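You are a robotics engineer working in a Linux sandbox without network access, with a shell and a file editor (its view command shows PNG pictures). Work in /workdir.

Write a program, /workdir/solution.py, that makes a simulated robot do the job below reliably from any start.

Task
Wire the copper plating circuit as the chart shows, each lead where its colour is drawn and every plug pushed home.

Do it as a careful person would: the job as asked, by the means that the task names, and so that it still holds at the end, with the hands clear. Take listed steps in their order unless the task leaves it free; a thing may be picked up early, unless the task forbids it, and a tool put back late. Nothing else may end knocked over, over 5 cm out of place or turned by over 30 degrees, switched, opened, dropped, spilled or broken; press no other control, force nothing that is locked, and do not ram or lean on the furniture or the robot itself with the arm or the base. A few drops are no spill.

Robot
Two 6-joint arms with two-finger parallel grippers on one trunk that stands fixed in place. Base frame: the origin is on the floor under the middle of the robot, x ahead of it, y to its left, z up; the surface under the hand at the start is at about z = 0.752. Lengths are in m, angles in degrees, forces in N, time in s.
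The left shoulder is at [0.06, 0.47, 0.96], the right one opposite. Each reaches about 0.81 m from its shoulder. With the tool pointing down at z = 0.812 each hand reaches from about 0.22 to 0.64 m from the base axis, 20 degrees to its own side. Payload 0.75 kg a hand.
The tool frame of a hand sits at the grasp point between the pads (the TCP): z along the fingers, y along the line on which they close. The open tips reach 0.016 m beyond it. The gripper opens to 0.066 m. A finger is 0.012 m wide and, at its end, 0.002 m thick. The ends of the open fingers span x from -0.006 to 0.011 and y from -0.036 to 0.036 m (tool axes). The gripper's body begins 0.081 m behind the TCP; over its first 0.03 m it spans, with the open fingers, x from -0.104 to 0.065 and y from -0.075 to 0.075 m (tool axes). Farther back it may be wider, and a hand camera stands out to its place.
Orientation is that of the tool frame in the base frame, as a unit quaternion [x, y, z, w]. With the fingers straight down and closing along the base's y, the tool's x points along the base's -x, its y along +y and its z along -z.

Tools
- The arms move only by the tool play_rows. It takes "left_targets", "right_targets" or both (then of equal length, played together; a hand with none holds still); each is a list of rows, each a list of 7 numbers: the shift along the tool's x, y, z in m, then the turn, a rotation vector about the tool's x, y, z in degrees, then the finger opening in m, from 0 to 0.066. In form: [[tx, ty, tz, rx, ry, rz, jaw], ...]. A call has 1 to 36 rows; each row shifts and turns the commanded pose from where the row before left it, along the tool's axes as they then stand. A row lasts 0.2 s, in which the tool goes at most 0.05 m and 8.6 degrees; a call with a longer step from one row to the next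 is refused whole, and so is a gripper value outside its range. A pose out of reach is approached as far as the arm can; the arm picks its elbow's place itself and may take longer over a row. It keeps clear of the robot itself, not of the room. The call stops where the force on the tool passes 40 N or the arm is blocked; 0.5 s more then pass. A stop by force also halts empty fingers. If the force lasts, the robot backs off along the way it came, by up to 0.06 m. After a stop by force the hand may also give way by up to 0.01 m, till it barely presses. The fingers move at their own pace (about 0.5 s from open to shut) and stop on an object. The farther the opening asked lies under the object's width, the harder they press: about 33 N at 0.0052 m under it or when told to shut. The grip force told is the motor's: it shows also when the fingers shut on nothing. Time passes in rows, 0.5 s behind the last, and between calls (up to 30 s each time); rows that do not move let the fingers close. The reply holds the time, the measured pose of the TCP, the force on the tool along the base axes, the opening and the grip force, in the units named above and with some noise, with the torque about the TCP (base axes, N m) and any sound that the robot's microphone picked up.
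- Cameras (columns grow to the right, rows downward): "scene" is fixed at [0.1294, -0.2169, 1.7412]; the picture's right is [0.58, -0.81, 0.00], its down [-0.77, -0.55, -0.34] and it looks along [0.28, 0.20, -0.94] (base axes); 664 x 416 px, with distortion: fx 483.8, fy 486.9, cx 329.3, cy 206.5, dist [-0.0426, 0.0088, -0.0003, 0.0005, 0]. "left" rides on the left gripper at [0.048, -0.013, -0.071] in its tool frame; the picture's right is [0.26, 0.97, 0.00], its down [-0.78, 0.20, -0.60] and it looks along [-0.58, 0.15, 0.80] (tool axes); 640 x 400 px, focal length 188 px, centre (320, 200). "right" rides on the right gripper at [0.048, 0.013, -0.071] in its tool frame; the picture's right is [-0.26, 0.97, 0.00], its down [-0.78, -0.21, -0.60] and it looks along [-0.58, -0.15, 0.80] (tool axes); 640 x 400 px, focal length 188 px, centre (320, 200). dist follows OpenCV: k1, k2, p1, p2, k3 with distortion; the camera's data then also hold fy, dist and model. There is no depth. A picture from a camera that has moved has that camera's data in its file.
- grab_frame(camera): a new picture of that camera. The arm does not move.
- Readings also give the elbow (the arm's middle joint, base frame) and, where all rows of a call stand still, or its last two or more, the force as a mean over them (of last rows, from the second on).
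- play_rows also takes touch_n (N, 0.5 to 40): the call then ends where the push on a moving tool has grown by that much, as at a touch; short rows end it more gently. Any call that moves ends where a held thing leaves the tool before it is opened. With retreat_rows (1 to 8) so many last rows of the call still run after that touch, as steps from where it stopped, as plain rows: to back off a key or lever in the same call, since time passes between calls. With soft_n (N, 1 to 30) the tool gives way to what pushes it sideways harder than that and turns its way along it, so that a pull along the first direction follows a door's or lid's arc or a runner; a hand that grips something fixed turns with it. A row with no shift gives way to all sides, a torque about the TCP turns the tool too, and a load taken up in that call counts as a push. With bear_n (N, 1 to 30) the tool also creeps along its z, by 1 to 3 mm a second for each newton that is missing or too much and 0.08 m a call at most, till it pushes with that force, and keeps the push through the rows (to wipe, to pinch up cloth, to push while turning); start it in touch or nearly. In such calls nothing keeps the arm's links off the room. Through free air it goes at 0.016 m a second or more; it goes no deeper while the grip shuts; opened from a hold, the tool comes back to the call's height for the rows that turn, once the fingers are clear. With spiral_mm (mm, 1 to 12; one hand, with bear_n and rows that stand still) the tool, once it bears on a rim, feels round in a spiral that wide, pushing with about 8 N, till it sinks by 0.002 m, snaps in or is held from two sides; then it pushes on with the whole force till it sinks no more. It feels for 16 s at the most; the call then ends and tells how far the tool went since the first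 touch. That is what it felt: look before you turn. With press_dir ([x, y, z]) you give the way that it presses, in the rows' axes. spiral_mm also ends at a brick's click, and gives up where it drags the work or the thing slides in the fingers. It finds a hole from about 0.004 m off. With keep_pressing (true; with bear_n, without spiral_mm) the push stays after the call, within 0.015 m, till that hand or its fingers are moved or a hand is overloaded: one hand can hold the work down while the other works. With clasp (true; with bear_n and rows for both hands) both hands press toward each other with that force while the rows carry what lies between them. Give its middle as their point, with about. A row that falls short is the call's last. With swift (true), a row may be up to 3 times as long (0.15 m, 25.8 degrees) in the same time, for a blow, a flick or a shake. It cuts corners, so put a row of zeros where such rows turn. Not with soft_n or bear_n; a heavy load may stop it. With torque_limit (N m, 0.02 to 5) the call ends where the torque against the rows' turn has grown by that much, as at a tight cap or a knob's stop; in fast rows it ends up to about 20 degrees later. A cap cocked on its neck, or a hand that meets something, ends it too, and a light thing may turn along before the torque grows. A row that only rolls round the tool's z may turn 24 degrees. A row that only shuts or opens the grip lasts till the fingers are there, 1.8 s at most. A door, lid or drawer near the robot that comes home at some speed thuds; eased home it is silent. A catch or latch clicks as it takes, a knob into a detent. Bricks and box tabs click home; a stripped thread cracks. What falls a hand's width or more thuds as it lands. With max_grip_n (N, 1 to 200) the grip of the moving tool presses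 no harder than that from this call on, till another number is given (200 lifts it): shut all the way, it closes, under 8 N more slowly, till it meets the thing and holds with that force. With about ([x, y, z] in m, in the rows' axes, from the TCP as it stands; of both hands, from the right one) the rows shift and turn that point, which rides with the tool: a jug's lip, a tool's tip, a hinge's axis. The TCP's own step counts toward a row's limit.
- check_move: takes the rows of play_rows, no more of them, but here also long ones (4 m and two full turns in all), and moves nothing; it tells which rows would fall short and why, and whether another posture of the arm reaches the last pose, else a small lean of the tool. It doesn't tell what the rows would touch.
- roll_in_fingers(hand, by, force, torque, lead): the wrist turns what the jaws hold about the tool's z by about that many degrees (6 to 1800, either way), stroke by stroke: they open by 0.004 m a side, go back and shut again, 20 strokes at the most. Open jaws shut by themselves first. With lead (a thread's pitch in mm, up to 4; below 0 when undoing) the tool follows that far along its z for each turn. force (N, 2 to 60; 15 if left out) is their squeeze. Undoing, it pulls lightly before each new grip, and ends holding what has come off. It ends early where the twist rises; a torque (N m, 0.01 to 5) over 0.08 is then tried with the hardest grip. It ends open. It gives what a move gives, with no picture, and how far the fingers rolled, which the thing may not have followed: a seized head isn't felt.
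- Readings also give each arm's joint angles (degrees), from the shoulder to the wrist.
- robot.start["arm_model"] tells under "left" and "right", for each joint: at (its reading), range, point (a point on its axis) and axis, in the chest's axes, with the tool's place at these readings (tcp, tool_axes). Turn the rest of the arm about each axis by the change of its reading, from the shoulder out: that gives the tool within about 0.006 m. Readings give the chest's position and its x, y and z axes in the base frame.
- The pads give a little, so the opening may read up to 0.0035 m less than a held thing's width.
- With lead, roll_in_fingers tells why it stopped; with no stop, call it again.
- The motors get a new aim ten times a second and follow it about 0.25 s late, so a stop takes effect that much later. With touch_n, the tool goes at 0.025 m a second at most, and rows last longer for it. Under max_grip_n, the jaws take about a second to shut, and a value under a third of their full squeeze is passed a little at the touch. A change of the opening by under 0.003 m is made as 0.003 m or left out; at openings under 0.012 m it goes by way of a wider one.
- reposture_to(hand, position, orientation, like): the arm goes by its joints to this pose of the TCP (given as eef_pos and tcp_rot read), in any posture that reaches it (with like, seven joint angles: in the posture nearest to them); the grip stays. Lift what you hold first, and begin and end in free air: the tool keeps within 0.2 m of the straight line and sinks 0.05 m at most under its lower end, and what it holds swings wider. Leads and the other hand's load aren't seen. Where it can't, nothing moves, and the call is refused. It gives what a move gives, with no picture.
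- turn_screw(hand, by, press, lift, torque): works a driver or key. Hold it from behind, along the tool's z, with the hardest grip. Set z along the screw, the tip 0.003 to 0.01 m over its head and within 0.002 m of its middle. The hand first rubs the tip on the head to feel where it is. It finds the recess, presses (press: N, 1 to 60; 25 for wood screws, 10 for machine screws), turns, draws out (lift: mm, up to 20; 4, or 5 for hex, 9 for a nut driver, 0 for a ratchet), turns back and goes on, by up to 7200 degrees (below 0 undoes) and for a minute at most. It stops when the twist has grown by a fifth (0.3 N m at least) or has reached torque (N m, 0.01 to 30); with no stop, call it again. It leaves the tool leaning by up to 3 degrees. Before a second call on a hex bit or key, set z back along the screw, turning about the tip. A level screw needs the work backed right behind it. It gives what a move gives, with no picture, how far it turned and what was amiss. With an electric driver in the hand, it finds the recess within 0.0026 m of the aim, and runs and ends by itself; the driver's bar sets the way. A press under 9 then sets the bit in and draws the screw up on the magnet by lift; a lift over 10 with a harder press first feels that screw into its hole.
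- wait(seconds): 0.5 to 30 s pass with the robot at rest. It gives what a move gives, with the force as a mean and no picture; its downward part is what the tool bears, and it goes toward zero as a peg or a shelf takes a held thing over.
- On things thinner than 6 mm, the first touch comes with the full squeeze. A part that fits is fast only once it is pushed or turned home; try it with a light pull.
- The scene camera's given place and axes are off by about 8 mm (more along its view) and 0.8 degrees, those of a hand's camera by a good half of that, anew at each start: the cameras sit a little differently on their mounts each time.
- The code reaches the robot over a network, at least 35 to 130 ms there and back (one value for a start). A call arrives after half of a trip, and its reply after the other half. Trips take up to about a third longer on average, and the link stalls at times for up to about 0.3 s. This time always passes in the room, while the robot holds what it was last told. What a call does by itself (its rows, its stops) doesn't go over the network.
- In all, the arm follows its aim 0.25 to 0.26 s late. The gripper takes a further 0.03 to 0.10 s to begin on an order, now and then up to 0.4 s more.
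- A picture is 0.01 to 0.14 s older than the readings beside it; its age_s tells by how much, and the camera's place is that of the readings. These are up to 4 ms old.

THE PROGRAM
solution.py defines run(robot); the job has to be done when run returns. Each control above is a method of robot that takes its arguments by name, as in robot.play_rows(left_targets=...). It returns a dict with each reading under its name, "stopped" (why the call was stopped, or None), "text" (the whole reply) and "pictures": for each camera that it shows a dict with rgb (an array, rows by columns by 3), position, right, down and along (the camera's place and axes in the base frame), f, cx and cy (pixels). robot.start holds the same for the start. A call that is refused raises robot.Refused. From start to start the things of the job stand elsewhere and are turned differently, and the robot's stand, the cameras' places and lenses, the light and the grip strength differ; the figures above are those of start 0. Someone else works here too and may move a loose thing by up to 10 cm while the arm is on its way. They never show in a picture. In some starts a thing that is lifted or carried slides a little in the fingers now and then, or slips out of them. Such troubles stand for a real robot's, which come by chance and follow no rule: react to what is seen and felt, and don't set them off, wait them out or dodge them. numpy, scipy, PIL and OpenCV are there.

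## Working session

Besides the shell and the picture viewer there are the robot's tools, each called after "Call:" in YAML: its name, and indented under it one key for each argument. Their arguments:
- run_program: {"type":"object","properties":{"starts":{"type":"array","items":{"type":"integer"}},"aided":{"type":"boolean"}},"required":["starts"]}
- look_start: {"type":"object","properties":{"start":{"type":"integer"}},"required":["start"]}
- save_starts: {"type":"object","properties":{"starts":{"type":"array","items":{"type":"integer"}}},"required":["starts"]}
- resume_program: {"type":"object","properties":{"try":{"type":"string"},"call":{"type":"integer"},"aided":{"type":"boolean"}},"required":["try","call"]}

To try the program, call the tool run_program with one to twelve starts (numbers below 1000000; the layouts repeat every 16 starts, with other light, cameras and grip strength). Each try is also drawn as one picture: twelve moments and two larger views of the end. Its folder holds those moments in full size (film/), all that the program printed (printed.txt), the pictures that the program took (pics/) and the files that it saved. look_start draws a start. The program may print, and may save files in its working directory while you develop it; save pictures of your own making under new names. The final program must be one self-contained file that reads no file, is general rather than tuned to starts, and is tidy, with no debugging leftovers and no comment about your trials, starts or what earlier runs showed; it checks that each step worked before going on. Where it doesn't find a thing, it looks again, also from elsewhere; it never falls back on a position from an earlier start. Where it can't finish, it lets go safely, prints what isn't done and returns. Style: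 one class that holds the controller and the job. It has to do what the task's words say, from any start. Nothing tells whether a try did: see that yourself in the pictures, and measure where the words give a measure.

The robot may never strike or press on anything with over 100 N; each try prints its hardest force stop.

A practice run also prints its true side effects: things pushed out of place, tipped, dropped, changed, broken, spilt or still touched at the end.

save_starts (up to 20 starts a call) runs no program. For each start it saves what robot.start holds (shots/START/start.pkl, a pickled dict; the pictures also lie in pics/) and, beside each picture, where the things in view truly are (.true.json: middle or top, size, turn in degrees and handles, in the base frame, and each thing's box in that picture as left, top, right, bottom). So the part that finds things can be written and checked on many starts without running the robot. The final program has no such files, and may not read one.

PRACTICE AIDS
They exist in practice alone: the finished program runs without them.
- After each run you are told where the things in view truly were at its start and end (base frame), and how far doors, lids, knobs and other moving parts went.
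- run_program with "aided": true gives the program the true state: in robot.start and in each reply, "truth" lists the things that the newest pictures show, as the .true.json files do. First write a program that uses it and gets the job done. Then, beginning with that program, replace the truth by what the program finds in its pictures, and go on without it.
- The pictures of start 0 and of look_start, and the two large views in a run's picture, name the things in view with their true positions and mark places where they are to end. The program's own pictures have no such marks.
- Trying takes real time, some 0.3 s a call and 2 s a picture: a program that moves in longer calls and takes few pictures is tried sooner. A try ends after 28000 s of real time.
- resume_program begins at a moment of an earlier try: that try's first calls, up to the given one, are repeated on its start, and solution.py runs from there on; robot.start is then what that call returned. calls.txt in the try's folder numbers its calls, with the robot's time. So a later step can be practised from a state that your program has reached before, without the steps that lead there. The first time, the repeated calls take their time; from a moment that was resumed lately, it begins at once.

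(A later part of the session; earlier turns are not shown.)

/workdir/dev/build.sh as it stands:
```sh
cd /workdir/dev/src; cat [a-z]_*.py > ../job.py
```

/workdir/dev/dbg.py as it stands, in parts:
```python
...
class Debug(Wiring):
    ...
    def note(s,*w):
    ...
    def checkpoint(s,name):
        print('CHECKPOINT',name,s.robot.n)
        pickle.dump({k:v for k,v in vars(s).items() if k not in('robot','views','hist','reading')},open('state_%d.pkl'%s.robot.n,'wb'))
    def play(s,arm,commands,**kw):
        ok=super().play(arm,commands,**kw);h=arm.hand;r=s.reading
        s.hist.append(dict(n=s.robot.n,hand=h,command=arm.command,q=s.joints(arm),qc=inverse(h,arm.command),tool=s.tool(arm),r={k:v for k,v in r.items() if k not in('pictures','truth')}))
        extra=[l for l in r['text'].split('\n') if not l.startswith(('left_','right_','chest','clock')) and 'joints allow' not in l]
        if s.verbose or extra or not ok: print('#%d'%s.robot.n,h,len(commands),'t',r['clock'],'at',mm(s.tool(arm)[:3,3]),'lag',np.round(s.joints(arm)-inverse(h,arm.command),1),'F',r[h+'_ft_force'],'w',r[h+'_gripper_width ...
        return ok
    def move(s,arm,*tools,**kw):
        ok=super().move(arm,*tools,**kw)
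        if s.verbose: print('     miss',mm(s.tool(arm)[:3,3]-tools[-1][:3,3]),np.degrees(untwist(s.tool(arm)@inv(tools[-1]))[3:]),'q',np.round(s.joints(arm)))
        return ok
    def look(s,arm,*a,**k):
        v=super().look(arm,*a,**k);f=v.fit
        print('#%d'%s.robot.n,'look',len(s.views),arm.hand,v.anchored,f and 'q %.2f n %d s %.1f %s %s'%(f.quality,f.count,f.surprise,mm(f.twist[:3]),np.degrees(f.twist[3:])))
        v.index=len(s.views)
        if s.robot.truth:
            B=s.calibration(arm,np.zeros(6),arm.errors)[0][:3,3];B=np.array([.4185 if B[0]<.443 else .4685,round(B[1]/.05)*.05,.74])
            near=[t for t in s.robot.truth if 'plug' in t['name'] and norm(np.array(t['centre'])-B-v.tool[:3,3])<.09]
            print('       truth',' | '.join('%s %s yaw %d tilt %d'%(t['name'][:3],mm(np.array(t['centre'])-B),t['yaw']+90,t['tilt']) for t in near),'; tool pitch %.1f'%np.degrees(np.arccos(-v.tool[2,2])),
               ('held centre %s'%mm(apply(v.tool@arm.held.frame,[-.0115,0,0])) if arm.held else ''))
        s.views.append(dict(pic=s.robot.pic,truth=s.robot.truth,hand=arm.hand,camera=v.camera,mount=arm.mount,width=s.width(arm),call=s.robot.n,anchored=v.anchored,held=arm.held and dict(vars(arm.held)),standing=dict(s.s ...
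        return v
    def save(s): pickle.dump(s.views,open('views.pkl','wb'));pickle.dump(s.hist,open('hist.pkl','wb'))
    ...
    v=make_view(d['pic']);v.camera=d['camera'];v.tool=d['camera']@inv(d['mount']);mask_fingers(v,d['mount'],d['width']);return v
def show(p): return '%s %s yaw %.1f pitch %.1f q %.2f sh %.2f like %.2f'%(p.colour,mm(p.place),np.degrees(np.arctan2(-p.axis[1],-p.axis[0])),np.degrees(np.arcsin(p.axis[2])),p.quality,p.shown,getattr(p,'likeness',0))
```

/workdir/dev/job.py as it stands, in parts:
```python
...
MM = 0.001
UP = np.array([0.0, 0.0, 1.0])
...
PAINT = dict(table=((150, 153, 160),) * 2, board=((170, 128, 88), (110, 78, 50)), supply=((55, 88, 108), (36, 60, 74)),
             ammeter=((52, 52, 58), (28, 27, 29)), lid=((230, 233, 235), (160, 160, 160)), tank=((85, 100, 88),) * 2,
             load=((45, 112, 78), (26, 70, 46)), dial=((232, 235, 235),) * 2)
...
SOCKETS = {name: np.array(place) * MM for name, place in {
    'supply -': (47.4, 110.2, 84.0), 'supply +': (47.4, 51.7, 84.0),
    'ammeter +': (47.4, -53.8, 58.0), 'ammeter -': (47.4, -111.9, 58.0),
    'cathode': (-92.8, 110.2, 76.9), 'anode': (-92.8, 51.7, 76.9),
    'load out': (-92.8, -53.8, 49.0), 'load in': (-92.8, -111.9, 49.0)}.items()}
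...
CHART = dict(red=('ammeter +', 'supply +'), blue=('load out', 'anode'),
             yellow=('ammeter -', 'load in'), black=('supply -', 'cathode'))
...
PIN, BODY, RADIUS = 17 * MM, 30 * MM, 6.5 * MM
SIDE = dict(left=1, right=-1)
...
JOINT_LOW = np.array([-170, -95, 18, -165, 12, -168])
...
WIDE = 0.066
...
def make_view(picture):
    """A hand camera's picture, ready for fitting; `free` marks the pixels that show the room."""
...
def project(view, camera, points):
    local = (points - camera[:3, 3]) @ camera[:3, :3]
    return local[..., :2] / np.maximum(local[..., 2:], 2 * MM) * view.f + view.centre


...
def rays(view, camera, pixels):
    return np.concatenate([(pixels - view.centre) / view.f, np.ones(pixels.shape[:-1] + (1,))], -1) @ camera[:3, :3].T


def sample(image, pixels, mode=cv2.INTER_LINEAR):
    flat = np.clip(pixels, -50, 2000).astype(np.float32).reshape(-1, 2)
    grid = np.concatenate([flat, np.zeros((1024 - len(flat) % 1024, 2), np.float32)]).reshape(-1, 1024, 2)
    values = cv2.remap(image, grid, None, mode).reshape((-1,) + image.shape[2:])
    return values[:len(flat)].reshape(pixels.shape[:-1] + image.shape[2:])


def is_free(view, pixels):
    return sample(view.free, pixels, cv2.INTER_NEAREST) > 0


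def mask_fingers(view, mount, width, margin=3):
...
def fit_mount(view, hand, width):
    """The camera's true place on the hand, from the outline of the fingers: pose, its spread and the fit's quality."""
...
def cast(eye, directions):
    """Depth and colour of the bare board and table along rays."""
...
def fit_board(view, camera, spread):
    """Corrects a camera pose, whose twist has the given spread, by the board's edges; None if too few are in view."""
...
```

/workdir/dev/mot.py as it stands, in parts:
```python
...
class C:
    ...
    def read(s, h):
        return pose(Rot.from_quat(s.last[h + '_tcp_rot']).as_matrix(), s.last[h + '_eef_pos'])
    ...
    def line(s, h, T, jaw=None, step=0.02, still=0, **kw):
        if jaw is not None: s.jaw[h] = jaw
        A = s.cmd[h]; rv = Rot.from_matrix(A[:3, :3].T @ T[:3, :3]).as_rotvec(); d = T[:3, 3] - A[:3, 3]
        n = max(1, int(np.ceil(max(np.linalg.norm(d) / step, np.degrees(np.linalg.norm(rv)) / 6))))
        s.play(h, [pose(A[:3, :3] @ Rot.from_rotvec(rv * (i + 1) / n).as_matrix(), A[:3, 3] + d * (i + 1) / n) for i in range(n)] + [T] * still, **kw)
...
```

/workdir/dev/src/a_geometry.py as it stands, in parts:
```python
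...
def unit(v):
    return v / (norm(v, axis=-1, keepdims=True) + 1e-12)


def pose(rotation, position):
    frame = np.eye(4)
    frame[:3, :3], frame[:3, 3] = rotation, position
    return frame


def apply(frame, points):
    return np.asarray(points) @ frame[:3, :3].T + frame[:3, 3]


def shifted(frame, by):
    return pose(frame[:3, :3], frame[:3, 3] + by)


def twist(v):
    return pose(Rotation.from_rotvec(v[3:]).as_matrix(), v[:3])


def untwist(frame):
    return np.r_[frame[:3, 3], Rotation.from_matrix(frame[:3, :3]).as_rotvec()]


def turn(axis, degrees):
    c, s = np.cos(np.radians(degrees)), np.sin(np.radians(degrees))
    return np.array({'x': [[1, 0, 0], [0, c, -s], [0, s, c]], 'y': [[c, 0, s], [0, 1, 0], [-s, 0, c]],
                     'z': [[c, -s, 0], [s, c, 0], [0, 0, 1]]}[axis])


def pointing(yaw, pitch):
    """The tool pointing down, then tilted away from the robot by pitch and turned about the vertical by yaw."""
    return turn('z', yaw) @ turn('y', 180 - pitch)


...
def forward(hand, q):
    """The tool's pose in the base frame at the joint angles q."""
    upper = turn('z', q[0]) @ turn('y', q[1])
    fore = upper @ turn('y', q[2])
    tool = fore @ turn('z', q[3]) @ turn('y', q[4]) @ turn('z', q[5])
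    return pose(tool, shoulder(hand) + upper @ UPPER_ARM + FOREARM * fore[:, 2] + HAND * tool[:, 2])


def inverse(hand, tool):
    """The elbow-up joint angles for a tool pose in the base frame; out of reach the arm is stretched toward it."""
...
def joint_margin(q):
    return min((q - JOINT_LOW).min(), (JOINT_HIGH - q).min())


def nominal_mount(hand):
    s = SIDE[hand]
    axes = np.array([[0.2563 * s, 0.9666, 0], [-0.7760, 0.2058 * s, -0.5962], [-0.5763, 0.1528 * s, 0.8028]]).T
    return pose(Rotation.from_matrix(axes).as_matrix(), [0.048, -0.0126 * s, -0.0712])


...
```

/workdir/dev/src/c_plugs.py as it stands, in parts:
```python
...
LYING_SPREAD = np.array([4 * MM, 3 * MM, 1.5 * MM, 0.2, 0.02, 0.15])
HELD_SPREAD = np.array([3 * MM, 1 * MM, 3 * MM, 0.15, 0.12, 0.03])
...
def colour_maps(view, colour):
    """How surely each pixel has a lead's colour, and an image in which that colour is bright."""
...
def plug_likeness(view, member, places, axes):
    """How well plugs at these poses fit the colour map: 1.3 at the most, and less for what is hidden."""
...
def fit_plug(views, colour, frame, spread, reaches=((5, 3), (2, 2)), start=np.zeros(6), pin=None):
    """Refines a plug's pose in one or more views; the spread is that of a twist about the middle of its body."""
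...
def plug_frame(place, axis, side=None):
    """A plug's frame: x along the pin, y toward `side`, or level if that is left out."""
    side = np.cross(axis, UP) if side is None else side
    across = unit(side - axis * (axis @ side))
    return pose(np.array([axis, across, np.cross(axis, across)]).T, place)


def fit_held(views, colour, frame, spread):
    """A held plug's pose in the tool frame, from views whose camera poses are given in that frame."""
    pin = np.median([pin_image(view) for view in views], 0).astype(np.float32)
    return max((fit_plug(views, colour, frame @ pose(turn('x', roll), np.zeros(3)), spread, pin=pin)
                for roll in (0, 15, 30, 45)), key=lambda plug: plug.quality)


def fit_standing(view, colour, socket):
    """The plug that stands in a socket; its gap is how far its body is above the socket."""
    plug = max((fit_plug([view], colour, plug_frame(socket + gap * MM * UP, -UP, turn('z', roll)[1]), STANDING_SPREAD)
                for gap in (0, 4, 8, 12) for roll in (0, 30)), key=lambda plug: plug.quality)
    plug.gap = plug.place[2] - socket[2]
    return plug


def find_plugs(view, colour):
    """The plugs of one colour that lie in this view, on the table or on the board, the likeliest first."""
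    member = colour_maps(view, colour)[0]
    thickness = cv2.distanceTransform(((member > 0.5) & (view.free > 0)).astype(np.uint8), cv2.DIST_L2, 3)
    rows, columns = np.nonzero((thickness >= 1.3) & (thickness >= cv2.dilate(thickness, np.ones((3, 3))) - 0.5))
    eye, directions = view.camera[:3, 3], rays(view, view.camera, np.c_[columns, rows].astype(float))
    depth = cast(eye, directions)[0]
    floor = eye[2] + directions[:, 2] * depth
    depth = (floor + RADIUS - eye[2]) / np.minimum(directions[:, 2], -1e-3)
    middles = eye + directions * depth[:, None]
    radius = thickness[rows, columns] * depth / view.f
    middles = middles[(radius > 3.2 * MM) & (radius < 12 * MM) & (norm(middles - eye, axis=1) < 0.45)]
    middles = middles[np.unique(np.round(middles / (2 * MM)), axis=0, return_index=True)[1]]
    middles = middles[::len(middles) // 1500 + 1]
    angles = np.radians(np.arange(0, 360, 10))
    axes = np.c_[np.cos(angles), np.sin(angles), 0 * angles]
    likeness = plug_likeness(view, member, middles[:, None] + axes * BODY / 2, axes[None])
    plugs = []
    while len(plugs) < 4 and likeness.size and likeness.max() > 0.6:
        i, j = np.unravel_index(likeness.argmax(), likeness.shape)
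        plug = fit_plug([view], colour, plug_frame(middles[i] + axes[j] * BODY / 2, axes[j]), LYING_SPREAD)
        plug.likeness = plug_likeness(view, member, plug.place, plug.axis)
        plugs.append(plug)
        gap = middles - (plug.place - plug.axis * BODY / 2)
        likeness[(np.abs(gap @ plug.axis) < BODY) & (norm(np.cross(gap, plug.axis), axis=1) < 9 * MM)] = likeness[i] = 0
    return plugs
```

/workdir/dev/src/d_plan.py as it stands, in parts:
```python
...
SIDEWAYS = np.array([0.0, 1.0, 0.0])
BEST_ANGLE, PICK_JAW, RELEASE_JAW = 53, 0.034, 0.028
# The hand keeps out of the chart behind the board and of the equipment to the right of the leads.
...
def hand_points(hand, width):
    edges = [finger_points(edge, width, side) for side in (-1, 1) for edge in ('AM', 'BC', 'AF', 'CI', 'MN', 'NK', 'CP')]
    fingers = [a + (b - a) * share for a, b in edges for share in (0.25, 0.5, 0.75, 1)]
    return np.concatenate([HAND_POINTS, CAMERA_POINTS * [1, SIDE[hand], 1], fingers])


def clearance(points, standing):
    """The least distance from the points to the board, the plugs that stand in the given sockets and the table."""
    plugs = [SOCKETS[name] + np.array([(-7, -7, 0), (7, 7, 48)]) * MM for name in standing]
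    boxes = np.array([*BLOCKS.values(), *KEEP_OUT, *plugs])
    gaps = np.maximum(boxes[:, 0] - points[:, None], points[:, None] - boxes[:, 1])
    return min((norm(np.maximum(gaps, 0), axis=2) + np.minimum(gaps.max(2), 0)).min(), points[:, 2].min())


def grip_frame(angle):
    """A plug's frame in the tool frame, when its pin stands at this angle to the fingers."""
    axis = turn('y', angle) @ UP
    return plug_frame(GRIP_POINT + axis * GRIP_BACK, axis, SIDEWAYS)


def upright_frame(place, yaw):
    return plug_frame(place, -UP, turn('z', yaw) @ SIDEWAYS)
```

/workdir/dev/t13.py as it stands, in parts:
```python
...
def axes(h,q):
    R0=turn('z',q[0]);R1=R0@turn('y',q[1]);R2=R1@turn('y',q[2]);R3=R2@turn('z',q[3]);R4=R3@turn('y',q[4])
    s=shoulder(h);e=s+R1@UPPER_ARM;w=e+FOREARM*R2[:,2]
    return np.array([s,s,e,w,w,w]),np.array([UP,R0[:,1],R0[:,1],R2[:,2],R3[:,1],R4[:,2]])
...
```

```bash
cd /workdir/dev/src; cat > e_job.py <<'E'

# ---------------------------------------------------------------- the robot and the job

# Spread of the unknowns of an arm: the board's pose, then each joint's offset and its change with the joint's angle.
MODEL_SPREAD = np.r_[0.03, 0.035, 0.008, 0.012, 0.012, 0.04, [2.5] * 6, [0.012] * 6]
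VIEW_SPREAD = np.array([1.5 * MM] * 3 + [0.005] * 3)
# By how much friction keeps each joint behind its command when it goes up and when it goes down.
LAG_RISING = np.array([-0.15, -0.7, -0.4, -0.2, -0.15, -0.2])
LAG_FALLING = np.array([0.15, 1.8, 0.4, 0.2, 0.25, 0.2])
# Degrees by which each joint gives per newton metre.
COMPLIANCE = np.array([0.2, 0.25, 0.2, 0.55, 0.33, 0.6])
TRAVEL_HEIGHT = 0.2
# From where the left hand looks for plugs, and mirrored the right one: x, y, z and the tool's pitch.
LOOKOUTS = ((-0.02, 0.26, 0.17, -20), (0.03, 0.3, 0.17, -5), (-0.1, 0.34, 0.15, -20), (-0.04, 0.08, 0.22, -10),
            (0.06, 0.1, 0.22, 0), (-0.13, 0.1, 0.2, -15))


class Wiring:
    def __init__(self, robot):
        self.robot, self.reading = robot, robot.start
        self.arms = [SimpleNamespace(hand=hand, command=self.read_tool(hand), jaw=WIDE, mount=nominal_mount(hand),
                                     board=None, errors=np.zeros(18), covariance=np.eye(18), held=None) for hand in SIDE]
        self.standing, self.home, self.last_seen = set(), set(), {}

    # ---- where the arms truly are

    def read_tool(self, hand):
        return pose(Rotation.from_quat(self.reading[hand + '_tcp_rot']).as_matrix(), self.reading[hand + '_eef_pos'])

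    def joints(self, arm):
        return inverse(arm.hand, self.read_tool(arm.hand))

    def width(self, arm):
        return self.reading[arm.hand + '_gripper_width']

    @staticmethod
    def calibration(arm, q, errors):
        """The board's pose in the base frame, and what has to be added to the joint readings q."""
        errors, s = errors * MODEL_SPREAD, SIDE[arm.hand]
        return arm.board @ twist(errors[:6]), errors[6:12] + errors[12:] * (q - [-45 * s, 25, 90, 0, 70, -45 * s])

    def tool_at(self, arm, q, errors=None):
        board, offsets = self.calibration(arm, q, arm.errors if errors is None else errors)
        return inv(board) @ forward(arm.hand, q + offsets)

    def tool(self, arm):
        return self.tool_at(arm, self.joints(arm))

    def joints_for(self, arm, tool):
        q = inverse(arm.hand, self.calibration(arm, np.zeros(6), arm.errors)[0] @ tool)
        return q - self.calibration(arm, q, arm.errors)[1]

    def predict_camera(self, arm):
        """The camera's pose by the arm's model, its slopes over the model's unknowns, and its covariance."""
        q = self.joints(arm)
        camera = self.tool_at(arm, q) @ arm.mount
        slopes = np.stack([untwist(inv(camera) @ self.tool_at(arm, q, arm.errors + step) @ arm.mount) * 1e3
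                           for step in np.eye(18) * 1e-3], 1)
        return camera, slopes, slopes @ arm.covariance @ slopes.T + np.diag(VIEW_SPREAD ** 2)

    def place_view(self, arm, view, learn=True):
        """Gives a view its camera pose; where it shows the board, the arm's model learns from it."""
        view.camera, slopes, covariance = self.predict_camera(arm)
        fit = fit_board(view, view.camera, np.linalg.cholesky(covariance))
        view.fit, view.anchored = fit, fit is not None and fit.quality > 0.24 + 0.02 * min(fit.surprise, 6) and fit.surprise < 30
        if view.anchored:
            view.camera = view.camera @ twist(fit.twist)
            if learn:
                gain = arm.covariance @ slopes.T @ inv(covariance)
                arm.errors = arm.errors + gain @ fit.twist
                arm.covariance = arm.covariance - gain @ (covariance - fit.covariance) @ gain.T
        view.tool = view.camera @ inv(arm.mount)
        return view

    def look(self, arm):
        view = make_view(self.robot.grab_frame(camera=arm.hand)['pictures'][arm.hand])
        mask_fingers(view, arm.mount, self.width(arm))
        return self.place_view(arm, view)

    def find_board(self, arm, view):
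        arm.mount, _, quality = fit_mount(view, arm.hand, self.width(arm))
        mask_fingers(view, arm.mount, self.width(arm))
        scores = {}
        for y in (-0.24, -0.16, -0.08, 0.0, 0.08, 0.16):
            arm.board = pose(np.eye(3), [0.44, y, 0.74])
            if self.place_view(arm, view, learn=False).anchored:
                scores[y] = view.fit.score
        arm.board = pose(np.eye(3), [0.44, max(scores, key=scores.get), 0.74])
        return self.place_view(arm, view)

    # ---- moving

    def play(self, arm, commands):
        """Sends the arm through commanded poses in the base frame."""
        for first in range(0, len(commands), 36):
            rows = []
            for command in commands[first:first + 36]:
                step, arm.command = untwist(inv(arm.command) @ command), command
                rows.append([*map(float, step[:3]), *map(float, np.degrees(step[3:])), float(arm.jaw)])
            self.reading = self.robot.play_rows(**{arm.hand + '_targets': rows})
            if self.reading['stopped'] or 'out of reach' in self.reading['text']:
                arm.command = self.read_tool(arm.hand)
                raise RuntimeError(f'the {arm.hand} arm was stopped: {self.reading["stopped"] or "out of reach"}')

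    def play_joints(self, arm, path, rest=0):
        commands = [arm.command]
        for q in path:
            last, step = commands[-1], untwist(inv(commands[-1]) @ forward(arm.hand, q))
            count = int(max(norm(step[:3]) / 0.045, np.degrees(norm(step[3:])) / 8.2)) + 1
            commands += [last @ twist(step * (i + 1) / count) for i in range(count)]
        self.play(arm, commands[1:] + commands[-1:] * rest)

    def move(self, arm, *tools, speed=0.16, rest=0):
        """Moves the true tool through poses along straight lines, leading each joint by its friction."""
        q = self.joints(arm)
        here, path = self.tool_at(arm, q), [q]
        for tool in tools:
            start, end = path[-1], self.joints_for(arm, tool)
            count = int(max(norm(tool[:3, 3] - here[:3, 3]) / (0.2 * speed), np.abs(end - start).max() / 5.5)) + 1
            for share in (np.arange(count) + 1) / count:
                turned = self.tool_at(arm, start + (end - start) * share)[:3, :3]
                path.append(self.joints_for(arm, pose(turned, here[:3, 3] + (tool[:3, 3] - here[:3, 3]) * share)))
            here = tool
        lag, led = np.clip(q - inverse(arm.hand, arm.command), LAG_RISING - 0.4, LAG_FALLING + 0.4), []
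        for before, after in zip(path, path[1:]):
            change = after - before
            full = np.where(change > 0, np.minimum(lag, LAG_RISING), np.maximum(lag, LAG_FALLING))
            lag = lag + (full - lag) * np.minimum(np.abs(change) / 0.25, 1)
            led.append(after - lag)
        self.play_joints(arm, led, rest)

    def settle(self, arm, tool, tolerance, tries=3):
        for _ in range(tries):
            if norm((self.tool(arm) - tool)[:2, 3]) > tolerance:
                self.move(arm, tool, rest=1)

    def relax(self, arm):
        """Takes the load off the hand where it stands."""
        self.play_joints(arm, [self.joints(arm) - (LAG_RISING + LAG_FALLING) / 2], rest=1)

    def set_jaw(self, arm, width):
        arm.jaw = width
        self.play(arm, [arm.command] * 4)

    def travel(self, arm, goal, height=TRAVEL_HEIGHT):
        """Swings the arm by its joints to a pose, climbing steeply to a safe height in between."""
        start, first, last = self.tool(arm), self.joints(arm), self.joints_for(arm, goal)
        count = int(np.abs(last - first).max() / 5) + 2
        tools = []
        for share in np.arange(1, count) / count:
            q = first + (last - first) * share
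            here = self.tool_at(arm, q)[:3, 3]
            floor = min(height, *(end[2, 3] + 2 * norm(here[:2] - end[:2, 3]) for end in (start, goal)))
            while self.tool_at(arm, q)[2, 3] < floor:
                q[1] -= 0.3
            tools.append(self.tool_at(arm, q))
        self.move(arm, *tools, goal, rest=1)

    def park(self, arm):
        goal = pose(pointing(0, 0), [-0.1, 0.36 * SIDE[arm.hand], 0.28])
        if norm(self.tool(arm)[:3, 3] - goal[:3, 3]) > 0.02:
            self.travel(arm, goal)

    def take_turn(self, arm):
        for other in self.arms:
            if other is not arm:
                self.park(other)

    # ---- planning

    def comfort(self, arm, tool, jaw, margin, but=None):
        """How well a pose and the way down to it suit an arm: below zero if they do not."""
        margin = min(joint_margin(self.joints_for(arm, shifted(tool, z * UP))) for z in (0, 0.06)) - margin
        if margin < 0:
            return margin
        room = clearance(apply(tool, hand_points(arm.hand, jaw)), self.standing - {but}) - 4 * MM
        low, high = sorted((min(margin / 12, 1), min(room / (8 * MM), 1)))
        return low if low < 0 else low + 0.3 * high

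    def plan_pick(self, arm, plug):
        """The grip angle nearest to the best one with which the arm can take a lying plug, or None."""
        for angle in range(BEST_ANGLE, 94, 4):
            if self.comfort(arm, plug_frame(plug.place, plug.axis) @ inv(grip_frame(angle)), PICK_JAW, 2) >= 0:
                return angle

    def plan_socket(self, arm, grip, name):
        """The best heading of the hand for a plug that stands in a socket, or None."""
        scores = {yaw: self.comfort(arm, upright_frame(SOCKETS[name], yaw) @ inv(grip), RELEASE_JAW, 7, name)
                  for yaw in range(-55, 56, 5)}
        return max((yaw for yaw in scores if scores[yaw] >= 0), key=lambda yaw: scores[yaw] - abs(yaw) / 200, default=None)

    def plan_rest(self, arm, plug, view):
        """A bare place on the table, near to where a plug lay, from which it can be taken with the best grip."""
        spots = np.mgrid[-0.18:0.021:0.02, 0.21:0.371:0.02, -20:61:10].reshape(3, -1).T * [1, *[SIDE[arm.hand]] * 2]
        frames = [plug_frame(np.array([x, y, RADIUS]), turn('z', yaw) @ [-1, 0, 0]) for x, y, yaw in spots]
        cost = (norm(spots[:, :2] - plug.place[:2], axis=1) + 0.3 * MM * np.abs(spots[:, 2] - 15 * SIDE[arm.hand])
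                + 2 * clutter(view, frames, plug))
        for frame in (frames[i] for i in np.argsort(cost)):
            if (self.comfort(arm, frame @ inv(grip_frame(BEST_ANGLE)), PICK_JAW, 5) > 0.5
                    and self.comfort(arm, frame @ inv(arm.held.frame), PICK_JAW, 2) >= 0):
                return frame
        return plug_frame(plug.place, plug.axis)

    # ---- finding and picking up

    def look_out(self, arm, x, y, z, pitch):
        self.take_turn(arm)
        arm.jaw, tool = WIDE, pose(pointing(0, pitch), [x, y * SIDE[arm.hand], z])
        while self.joints_for(arm, tool)[2] < JOINT_LOW[2] + 15:
            tool = shifted(tool, [-0.01, 0.01 * SIDE[arm.hand], 0])
        self.travel(arm, tool)
        return self.look(arm)

    def find_plug(self, colour):
        """A loose plug of that colour, the arm that can take it and the view in which it was seen."""
        arms = sorted(self.arms, key=lambda arm: -SIDE[arm.hand] * self.last_seen.get(colour, UP)[1])
        for arm, lookout in [(arm, lookout) for arm in arms for lookout in LOOKOUTS]:
            view = self.look_out(arm, *lookout)
            plugs = find_plugs(view, colour)
            for plug in plugs:
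                self.note('seen', plug)
            for plug in sorted(plugs, key=lambda plug: abs(plug.place[1])):
                for taker in (arm, *self.arms):
                    if self.plan_pick(taker, plug):
                        self.last_seen[colour] = plug.place
                        return taker, plug, view
        raise RuntimeError(f'no {colour} plug was found within reach')

    def pick_up(self, arm, plug, heights=(0.07, 0.025)):
        self.take_turn(arm)
        arm.jaw = PICK_JAW
        for height in heights:
            angle = self.plan_pick(arm, plug)
            if angle is None:
                raise RuntimeError('there is no room to take the plug')
            self.travel(arm, shifted(plug_frame(plug.place, plug.axis) @ inv(grip_frame(angle)), height * UP), 0.12)
            view = self.look(arm)
            plug = fit_lying(view, plug.colour, plug.place, plug.axis)
            self.note('hover', angle, plug)
            if not plug.sure:
                raise RuntimeError('the plug is not where it was')
        grasp = plug_frame(plug.place, plug.axis) @ inv(grip_frame(angle))
        self.move(arm, shifted(grasp, 8 * MM * UP), speed=0.06, rest=1)
        self.settle(arm, shifted(grasp, 8 * MM * UP), 2 * MM)
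        self.move(arm, shifted(grasp, 0.5 * MM * UP), speed=0.04, rest=1)
        self.grip(arm, plug)
        self.move(arm, shifted(grasp, 0.06 * UP), rest=1)
        self.measure_grip(arm, [self.look(arm)])
        return plug

    def grip(self, arm, plug):
        """Shuts the fingers on a plug, which they centre and line up."""
        frame = inv(self.tool(arm)) @ plug.frame
        self.set_jaw(arm, 0)
        if abs(self.width(arm) - HELD_WIDTH) > MM:
            raise RuntimeError('the fingers did not get the plug')
        arm.held = SimpleNamespace(colour=plug.colour,
                                   frame=plug_frame(frame[:3, 3] * [1, 0, 1], unit(frame[:3, 0] * [1, 0, 1]), SIDEWAYS))
        self.note('expected', arm.held)

    def measure_grip(self, arm, views):
        if abs(self.width(arm) - HELD_WIDTH) > MM:
            raise RuntimeError('the plug has slipped')
        close = [SimpleNamespace(**{**vars(view), 'camera': arm.mount, 'free': np.ones_like(view.free)}) for view in views]
        for view in close:
            mask_fingers(view, arm.mount, self.width(arm), margin=0)
        plug = fit_held(close, arm.held.colour, arm.held.frame, HELD_SPREAD)
        arm.held.frame, arm.held.quality = plug_frame(plug.place, plug.axis, SIDEWAYS), plug.quality
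        self.note('held', arm.held)

    def lay_down(self, arm, frame):
        tool = frame @ inv(arm.held.frame)
        self.travel(arm, shifted(tool, 0.05 * UP), 0.07 if self.tool(arm)[2, 3] < 0.1 else TRAVEL_HEIGHT)
        self.move(arm, shifted(tool, 1.5 * MM * UP), speed=0.06, rest=1)
        self.set_jaw(arm, PICK_JAW)
        plug, arm.held = SimpleNamespace(colour=arm.held.colour, place=frame[:3, 3], axis=frame[:3, 0]), None
        self.move(arm, shifted(tool, 0.04 * UP))
        return plug

    def fetch(self, colour, names):
        """Picks up a plug so that it can go into one of these sockets; gives the arm and the first such socket."""
        arm, plug, view = self.find_plug(colour)
        for heights in ((0.07, 0.025), (0.04,), (0.04,)):
            found = self.pick_up(arm, plug, heights)
            for name in names if grip_angle(arm.held.frame) < MOST_ANGLE else ():
                if self.plan_socket(arm, arm.held.frame, name) is not None:
                    return arm, name
                if self.plan_socket(arm, grip_frame(BEST_ANGLE + 2), name) is not None:
                    break
            plug = self.lay_down(arm, self.plan_rest(arm, found, view))
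        raise RuntimeError('no grip on the plug suits its socket')

    def regrip(self, colour, name, goal):
        """Takes hold of the plug that stands in a socket, with an arm that can also reach the goal socket."""
        grip = grip_frame(BEST_ANGLE + 2)
        arms = [arm for arm in self.arms if None not in (self.plan_socket(arm, grip, place) for place in (name, goal))]
        if not arms:
            raise RuntimeError(f'no arm reaches both {name} and {goal}')
        arm = max(arms, key=lambda arm: SIDE[arm.hand] * SOCKETS[goal][1])
        self.take_turn(arm)
        arm.jaw, yaw = PICK_JAW, self.plan_socket(arm, grip, name)
        tool = upright_frame(SOCKETS[name] + 8 * MM * UP, yaw) @ inv(grip)
        for back, up in ((0.04, 0.04), (0.03, 0.005)):
            self.travel(arm, shifted(tool, up * UP - back * tool[:3, 2]))
            plug = fit_standing(self.look(arm), colour, SOCKETS[name])
            self.note('standing', plug)
        if not plug.sure:
            self.standing.discard(name)
            raise RuntimeError(f'the plug is no longer in {name}')
        tool = upright_frame(plug.place, yaw) @ inv(grip)
        self.move(arm, tool, speed=0.05, rest=1)
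        self.settle(arm, tool, 1.5 * MM)
        self.grip(arm, plug)
        return arm

    # ---- plugging in

    def tip(self, arm):
        return apply(self.tool(arm) @ arm.held.frame, [PIN, 0, 0])

    def over(self, arm, tip, yaw):
        """The tool pose that holds the plug upright with its tip at a point."""
        return upright_frame(tip + PIN * UP, yaw) @ inv(arm.held.frame)

    def press(self, arm, line, floor, force):
        """Pushes the plug straight down from the tool pose `line`: to the floor, to that force, or till it snaps in."""
        point, sunk = apply(arm.held.frame, [PIN, 0, 0]), 0
        for _ in range(30):
            q, tool = self.joints(arm), self.tool(arm)
            level = shifted(line, (tool[2, 3] - line[2, 3]) * UP)
            aligned = self.joints_for(arm, level)
            sink = self.joints_for(arm, shifted(level, -MM * UP)) - aligned
            lever = np.array([apply(forward(arm.hand, q + step) - forward(arm.hand, q), point)[2]
                              for step in np.eye(6) * 0.01]) * 100
            bend = -COMPLIANCE * lever / (COMPLIANCE @ lever ** 2) * MM
            self.play_joints(arm, [inverse(arm.hand, arm.command) + sink * sunk + bend * (3 - sunk) + 0.5 * (aligned - q)])
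            sunk = np.clip((tool[2, 3] - self.tool(arm)[2, 3]) / MM, 0, 4)
            self.note('press', self.tip(arm) - floor * UP, np.degrees(untwist(self.tool(arm) @ inv(line))[3:]))
            if 'snap' in self.reading['text']:
                return True
            if self.tip(arm)[2] < floor or (self.reading[arm.hand + '_ft_force'][2] > force and sunk < 0.5):
                break
        return False

    def find_hole(self, arm, socket, yaw):
        """Sets the tip down, each time where the hole is most likely to be, until it sinks in."""
        spots = np.mgrid[-6:6.1:0.5, -6:6.1:0.5, 0:1].reshape(3, -1).T * MM
        along = unit((self.tip(arm) - (self.tool(arm) @ arm.mount)[:3, 3]) * [1, 1, 0])
        likely = np.exp(-0.5 * ((spots @ along / (1.5 * MM)) ** 2 + (spots @ np.cross(along, UP) / MM) ** 2)) + 0.003
        reach = np.exp(-0.5 * (norm(spots[:, None] - spots, axis=2) / MM) ** 2)
        for _ in range(12):
            aim = socket + spots[(reach @ likely).argmax()]
            above = self.over(arm, aim + 4 * MM * UP, yaw)
            self.move(arm, above, speed=0.04)
            self.settle(arm, above, 0.9 * MM, tries=2)
            self.note('peck', aim - socket, self.tip(arm) - socket)
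            self.press(arm, above, socket[2] - 3.5 * MM, 7)
            tip = self.tip(arm) - socket
            self.note('pecked', tip)
            if tip[2] < -3 * MM:
                return
            likely *= 1 - 0.9 * np.exp(-(norm(spots[:, :2] - tip[:2], axis=1) / (1.4 * MM)) ** 4)
            self.move(arm, shifted(self.tool(arm), 11 * MM * UP), speed=0.05)
        raise RuntimeError('the pin did not find the hole')

    def stand_in(self, arm, name):
        """Carries the held plug to a socket and gets its pin into the hole."""
        socket, yaw = SOCKETS[name], self.plan_socket(arm, arm.held.frame, name)
        self.travel(arm, self.over(arm, socket + 45 * MM * UP, yaw))
        views = [self.look(arm)]
        self.measure_grip(arm, views)
        for height in (26 * MM, 12 * MM):
            self.move(arm, self.over(arm, socket + height * UP, yaw), speed=0.06, rest=1)
            views.append(self.look(arm))
            self.measure_grip(arm, views)
        self.find_hole(arm, socket, yaw)
        self.standing.add(name)

    def push_in(self, arm, name, depth):
        """Pushes the plug down its socket, lets go and looks whether it is home."""
        colour = arm.held.colour
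        snapped = self.press(arm, self.tool(arm), SOCKETS[name][2] - depth, 26)
        self.relax(arm)
        self.set_jaw(arm, RELEASE_JAW)
        arm.held, tool = None, self.tool(arm)
        self.move(arm, shifted(tool, -0.035 * tool[:3, 2] + 0.01 * UP), speed=0.08, rest=1)
        plug = fit_standing(self.look(arm), colour, SOCKETS[name])
        self.note('standing', snapped, plug)
        if snapped or (plug.sure and plug.gap < 1.5 * MM):
            self.home.add(name)

    # ---- the job

    def next_step(self, colour):
        """Gets one of a lead's plugs a step nearer to home."""
        empty = [name for name in CHART[colour] if name not in self.standing]
        loose = [name for name in CHART[colour] if name in self.standing - self.home]
        if loose:
            name = CHART[colour][0] if CHART[colour][0] in empty else loose[0]
            arm = self.regrip(colour, loose[0], name)
            if name != loose[0]:
                self.move(arm, shifted(self.tool(arm), 0.04 * UP), speed=0.04, rest=1)
                self.standing.discard(loose[0])
                self.stand_in(arm, name)
        else:
            arm, name = self.fetch(colour, empty)
            self.stand_in(arm, name)
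        self.push_in(arm, name, 2 * PIN if loose or name == empty[0] else PIN / 2)

    def start(self):
        for arm in self.arms:
            self.find_board(arm, make_view(self.robot.start['pictures'][arm.hand]))
        for arm in self.arms[::-1]:
            view = self.look_out(arm, *LOOKOUTS[0])
            for colour in CHART:
                for plug in find_plugs(view, colour)[::-1]:
                    self.note('seen', plug)
                    self.last_seen[colour] = plug.place
E
python3 - <<'E'
s=open('d_plan.py').read()
s=s.replace("BEST_ANGLE, PICK_JAW, RELEASE_JAW = 53, 0.034, 0.028","BEST_ANGLE, MOST_ANGLE = 53, 66\nPICK_JAW, RELEASE_JAW, HELD_WIDTH = 0.034, 0.028, 0.0122")
s=s.replace("def upright_frame","""def grip_angle(frame):
    return np.degrees(np.arctan2(frame[0, 0], frame[2, 0]))


def upright_frame""")
open('d_plan.py','w').write(s)
s=open('c_plugs.py').read()
s=s.replace("""    plug.gap = plug.place[2] - socket[2]
    return plug
""","""    plug.gap, plug.sure = plug.place[2] - socket[2], plug.quality > 0.3
    return plug


def fit_lying(view, colour, place, axis):
    plug = fit_plug([view], colour, plug_frame(place, axis), LYING_SPREAD)
    plug.likeness = plug_likeness(view, colour_maps(view, colour)[0], plug.place, plug.axis)
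    plug.sure = plug.likeness > 0.8 and plug.quality > 0.4
    return plug
""")
s=s.replace("""        plug = fit_plug([view], colour, plug_frame(middles[i] + axes[j] * BODY / 2, axes[j]), LYING_SPREAD)
        plug.likeness = plug_likeness(view, member, plug.place, plug.axis)
""","""        plug = fit_lying(view, colour, middles[i] + axes[j] * BODY / 2, axes[j])
""")
s=s.replace("""= likeness[i] = 0
    return plugs
""","""= likeness[i] = 0
    return [plug for plug in plugs if plug.sure]


def clutter(view, frames, taken):
    \"\"\"For plugs laid down at these frames, the share of the table round them that is hidden or not bare.\"\"\"
    pixels = np.mgrid[:400:4, :640:4][::-1].reshape(2, -1).T.astype(float)
    on_table = (cast(view.camera[:3, 3], rays(view, view.camera, pixels))[1] == PAINT['table'][0]).all(1)
    light, *tint = np.median(sample(view.image, pixels[on_table & is_free(view, pixels)]), 0)
    other = (np.abs(view.image[..., 0] / light - 1) > 0.5) | (norm(view.image[..., 1:] - tint, axis=2) > 25)
    footprint = np.mgrid[-55:21:2.5, -25:26:2.5, 0:1].reshape(3, -1).T * MM - RADIUS * UP
    points = np.array([apply(frame, footprint) * [1, 1, 0] for frame in frames])
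    pixels, local = project(view, view.camera, points), apply(inv(taken.frame), points)
    vacated = (np.abs(local[..., 0] + 0.04) < 0.065) & (np.abs(local[..., 1]) < 0.012)
    return np.where(is_free(view, pixels), sample(other.astype(np.float32), pixels) * ~vacated, 0.1).mean(1)
""")
open('c_plugs.py','w').write(s)
s=open('/workdir/dev/dbg.py').read()
s=s.replace("ok=super().play(arm,commands,**kw);h=arm.hand;r=s.reading","""err=None
        try: super().play(arm,commands,**kw)
        except RuntimeError as e: err=e
        ok=err is None;h=arm.hand;r=s.reading""").replace("""extra or '')
        return ok""","""extra or '')
        if err: raise err""")
s=s.replace("        ok=super().move(arm,*tools,**kw)\n        if s.verbose: print","        ok=super().move(arm,*tools,**kw)\n        if s.verbose>1: print").replace("standing=dict(s.standing)","standing=set(s.standing)")
s=s.replace("def show(p): return","def show(p):\n    if not hasattr(p,'quality'): return str(p)\n    return")
open('/workdir/dev/dbg.py','w').write(s)
E
cd /workdir; sh dev/build.sh
cat > solution.py <<'E'
import sys, glob
sys.path.insert(0, '/workdir/dev')
from dbg import *
RESUME = None
def run(robot):
    c = Debug(robot)
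    try: go(c, robot)
    finally: c.save()
def go(c, robot):
    if RESUME:
        vars(c).update(pickle.load(open('/workdir/runs/%s/state_%d.pkl' % RESUME, 'rb'))); c.robot.n = RESUME[1]
    else: c.start()
    for colour in CHART:
        for _ in range(4):
            if set(CHART[colour]) <= c.home: break
            c.checkpoint(colour)
            c.next_step(colour)
    for a in c.arms: c.park(a)
    robot.grab_frame(camera='scene')
E
```

```text
(no output)
```

Call:
run_program:
  starts: [5,12]
  aided: true

```text
start 5: the program crashed; ended at 87 s after 71 calls; force stops 0; side effects: none; picture: runs/010_start5/film.png
truly, at the start (base frame, m): red test lead middle [0.48, 0.239, 0.743]; red banana plug middle [0.335, 0.242, 0.747], turned -83.0 degrees; red banana plug middle [0.341, 0.2, 0.747], turned -78.0 degrees; yellow test lead middle [0.427, -0.249, 0.743]; yellow banana plug middle [0.292, -0.195, 0.747], turned -103.0 degrees; yellow banana plug middle [0.282, -0.237, 0.747], turned -103.0 degrees; blue test lead middle [0.46, 0.329, 0.743]; blue banana plug middle [0.31, 0.347, 0.747], turned -97.0 degrees; blue banana plug middle [0.326, 0.3, 0.747], turned -80.0 degrees; black test lead middle [0.485, -0.354, 0.742]; black banana plug middle [0.359, -0.302, 0.747], turned -118.0 degrees; black banana plug middle [0.338, -0.341, 0.747], turned -118.0 degrees; centrifuge rotor middle [0.335, -0.475, 0.761], turned -90.0 degrees
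truly, at the end (base frame, m): red test lead middle [0.497, 0.107, 0.802]; red banana plug middle [0.353, 0.256, 0.747], turned -120.0 degrees; red banana plug middle [0.465, -0.052, 0.81], turned -115.0 degrees; yellow test lead middle [0.427, -0.249, 0.743]; yellow banana plug middle [0.292, -0.195, 0.747], turned -103.0 degrees; yellow banana plug middle [0.282, -0.237, 0.747], turned -103.0 degrees; blue test lead middle [0.46, 0.329, 0.743]; blue banana plug middle [0.31, 0.347, 0.747], turned -97.0 degrees; blue banana plug middle [0.326, 0.3, 0.747], turned -80.0 degrees; black test lead middle [0.485, -0.354, 0.742]; black banana plug middle [0.359, -0.302, 0.747], turned -118.0 degrees; black banana plug middle [0.338, -0.341, 0.747], turned -118.0 degrees; centrifuge rotor middle [0.335, -0.475, 0.761], turned -90.0 degrees; centrifuge lid middle [0.555, -0.475, 0.777], turned -90.0 degrees; red bottle cap middle [0.515, 0.588, 0.76], turned -90.0 degrees; green bottle cap middle [0.6, 0.588, 0.76], turned -90.0 degrees
 [-92.5 300.    7. ] yaw 10 tilt 90 ; tool pitch 9.2 
  * hover 81 red [-86.  241.6   5.9] yaw -32.2 pitch -0.0 q 0.68 sh 1.00 like 1.30
#61 left 3 t 72.9 at [-68.  230.6  24.9] lag [ 0.2 -0.8 -0.6 -0.5  0.5  0.2] F [0.4, 0.4, 1.5] w 0.034 0.0   
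#62 left 2 t 73.9 at [-69. 230.  18.] lag [ 0.  -1.  -0.5 -0.3  0.5  0. ] F [0.3, -0.3, 2.4] w 0.034 0.1   
#63 left 4 t 75.5 at [-69.4 230.5  16.7] lag [ 0.1 -0.8 -0.5 -0.4  0.4  0.1] F [0.0, 0.0, 6.9] w 0.0122 30.9   
  * expected red [18.4  0.  15.2] ang 81.0 lean -0.0 q 0.00
#64 left 4 t 76.9 at [-67.1 229.7  80.5] lag [ 0.   1.3  0.4 -0.3 -0.2  0.1] F [-0.5, -1.0, -4.2] w 0.0122 31.2   
#65 look 13 left True q 0.40 n 232 s 0.3 [-0.1  0.4  0.1] [-0.1  0.1 -0.1]
       truth red [-73.5 235.   70. ] yaw -32 tilt 89 ; tool pitch 8.2 held centre [-74.2 234.2  68.4]
  * held red [18.3  0.1 14.1] ang 80.6 lean 0.2 q 0.63
#66 left 10 t 80.0 at [-60.2 254.7  71.3] lag [-0.3 -0.3 -0.6 -0.1  0.5  0. ] F [1.2, -1.4, 1.1] w 0.0122 30.7   
#67 left 6 t 82.0 at [-60.8 256.4  19.3] lag [-0.  -1.  -0.2 -0.7 -0.1  0.7] F [0.9, -1.2, 2.1] w 0.0122 31.2   
#68 left 4 t 83.6 at [-61.8 256.5  18.4] lag [-0.1 -0.9 -0.1 -0.7 -0.2  0.7] F [0.2, 0.6, 3.0] w 0.034 0.1   
#69 left 2 t 84.6 at [-59.3 256.5  60.7] lag [ 0.2  1.3  0.4 -0.7 -0.2  0.3] F [-0.7, 0.2, -3.0] w 0.034 0.1   
#70 left 8 t 86.8 at [-55.1 256.3  56.5] lag [-0.2 -0.8  0.1 -0.3 -0.  -0.1] F [-5.4, 2.1, 1.1] w 0.034 0.1   
#71 look 14 left True q 0.35 n 61 s 0.1 [-0.2 -0.2 -0.1] [-0.  -0.   0.1]
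       truth red [-65.5 256.    7. ] yaw -30 tilt 90 | blu [-92.5 300.    7. ] yaw 10 tilt 90 ; tool pitch 37.2 
  * hover 53 red [-80.2 250.6   6.6] yaw 19.8 pitch 0.0 q 0.05 sh 1.00 like 0.22
Traceback (most recent call last):
  File "solution.py", line 7, in run
    try: go(c, robot)
         ~~^^^^^^^^^^
  File "solution.py", line 17, in go
    c.next_step(colour)
    ~~~~~~~~~~~^^^^^^^^
  File "/workdir/dev/job.py", line 980, in next_step
    arm, name = self.fetch(colour, empty)
                ~~~~~~~~~~^^^^^^^^^^^^^^^
  File "/workdir/dev/job.py", line 858, in fetch
    found = self.pick_up(arm, plug, heights)
  File "/workdir/dev/job.py", line 815, in pick_up
    raise RuntimeError('the plug is not where it was')
RuntimeError: the plug is not where it was

start 12: the program crashed; ended at 137 s after 109 calls; force stops 0; side effects: none; picture: runs/010_start12/film.png
truly, at the start (base frame, m): red test lead middle [0.522, 0.131, 0.743]; red banana plug middle [0.38, 0.102, 0.747], turned -69.0 degrees; red banana plug middle [0.394, 0.06, 0.747], turned -68.0 degrees; yellow test lead middle [0.484, -0.357, 0.743]; yellow banana plug middle [0.339, -0.362, 0.747], turned -79.0 degrees; yellow banana plug middle [0.347, -0.405, 0.747], turned -79.0 degrees; blue test lead middle [0.422, 0.162, 0.743]; blue banana plug middle [0.275, 0.17, 0.747], turned -85.0 degrees; blue banana plug middle [0.282, 0.126, 0.747], turned -84.0 degrees; black test lead middle [0.509, -0.515, 0.742]; black banana plug middle [0.381, -0.475, 0.747], turned -118.0 degrees; black banana plug middle [0.361, -0.514, 0.747], turned -118.0 degrees
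truly, at the end (base frame, m): red test lead middle [0.505, -0.039, 0.798]; red banana plug middle [0.366, 0.103, 0.747], turned -92.0 degrees; red banana plug middle [0.465, -0.202, 0.81], turned -129.0 degrees; yellow test lead middle [0.484, -0.357, 0.743]; yellow banana plug middle [0.339, -0.362, 0.747], turned -79.0 degrees; yellow banana plug middle [0.347, -0.405, 0.747], turned -79.0 degrees; blue test lead middle [0.415, 0.118, 0.743]; blue banana plug middle [0.276, 0.172, 0.747], turned -104.0 degrees; blue banana plug middle [0.273, 0.114, 0.747], turned -85.0 degrees; black test lead middle [0.509, -0.515, 0.742]; black banana plug middle [0.381, -0.475, 0.747], turned -118.0 degrees; black banana plug middle [0.361, -0.514, 0.747], turned -118.0 degrees; centrifuge rotor middle [0.335, -0.625, 0.761], turned -90.0 degrees; red bottle cap middle [0.515, 0.438, 0.76], turned -90.0 degrees; centrifuge lid middle [0.555, -0.625, 0.777], turned -90.0 degrees; green bottle cap middle [0.6, 0.438, 0.76], turned -90.0 degrees
  truth red [-48.5 259.    7. ] yaw -17 tilt 89 ; tool pitch 24.7 
  * hover 65 red [-60.5 262.8   6.6] yaw -16.5 pitch -0.1 q 0.73 sh 1.00 like 1.30
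#99 left 3 t 124.3 at [-37.7 255.1  24. ] lag [ 0.1 -1.  -0.3 -0.3 -0.1  0. ] F [2.3, -1.1, 1.2] w 0.0341 0.2   
#100 left 2 t 125.3 at [-38.1 255.5  15.2] lag [ 0.  -0.6 -0.  -0.4  0.4  0.3] F [-7.4, 6.4, 2.2] w 0.0341 0.1   
#101 left 4 t 126.9 at [-36.9 255.1  15.8] lag [ 0.  -0.5 -0.4 -0.2  0.5  0.1] F [-6.8, 6.7, 2.4] w 0.0123 24.1   
  * expected red [17.7  0.  17.8] ang 64.8 lean -0.0 q 0.00
#102 left 4 t 128.2 at [-37.8 256.1  77. ] lag [ 0.1  1.7  0.5 -0.  -0.2  0.6] F [-0.9, 0.8, -2.6] w 0.0123 24.0   
#103 look 21 left True q 0.45 n 106 s 0.0 [-0.   0.3  0. ] [-0. -0. -0.]
       truth red [-49.5 259.   68. ] yaw -18 tilt 90 ; tool pitch 24.9 held centre [-49.1 259.5  68.4]
  * held red [18.2  0.  17.6] ang 65.6 lean 0.8 q 0.53
#104 left 9 t 131.1 at [-38.7 261.1  67.8] lag [-0.2  1.7 -0.7  0.1  0.5  0.2] F [7.0, -5.3, -2.7] w 0.0123 24.1   
#105 left 6 t 132.9 at [-40.2 262.3  16.5] lag [-0.1 -0.9 -0.  -0.1  0.2  0.1] F [-2.9, 2.3, 2.3] w 0.0123 24.3   
#106 left 4 t 134.5 at [-40.4 261.7  15.7] lag [-0.1 -0.6 -0.2 -0.3  0.4  0.1] F [-2.4, 1.6, 2.0] w 0.0345 0.1   
#107 left 2 t 135.5 at [-39.8 263.   56.6] lag [ 0.1  1.5  0.5 -0.4 -0.2  0.3] F [-1.2, 0.7, -2.9] w 0.0345 0.1   
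#108 left 4 t 136.9 at [-37.8 261.5  56.4] lag [-0.1 -0.7  0.3 -0.2  0.1  0.3] F [-7.5, 3.9, 2.0] w 0.0345 0.1   
#109 look 22 left True q 0.33 n 100 s 0.5 [ 0.1 -0.7  0. ] [-0.  -0.   0.2]
       truth red [-52.5 253.    7. ] yaw -2 tilt 90 ; tool pitch 37.4 
  * hover 53 red [-62.5 250.6   6.6] yaw 26.8 pitch -0.0 q 0.11 sh 1.00 like 0.35
Traceback (most recent call last):
  File "solution.py", line 7, in run
    try: go(c, robot)
         ~~^^^^^^^^^^
  File "solution.py", line 17, in go
    c.next_step(colour)
    ~~~~~~~~~~~^^^^^^^^
  File "/workdir/dev/job.py", line 980, in next_step
    arm, name = self.fetch(colour, empty)
                ~~~~~~~~~~^^^^^^^^^^^^^^^
  File "/workdir/dev/job.py", line 858, in fetch
    found = self.pick_up(arm, plug, heights)
  File "/workdir/dev/job.py", line 815, in pick_up
    raise RuntimeError('the plug is not where it was')
RuntimeError: the plug is not where it was
```

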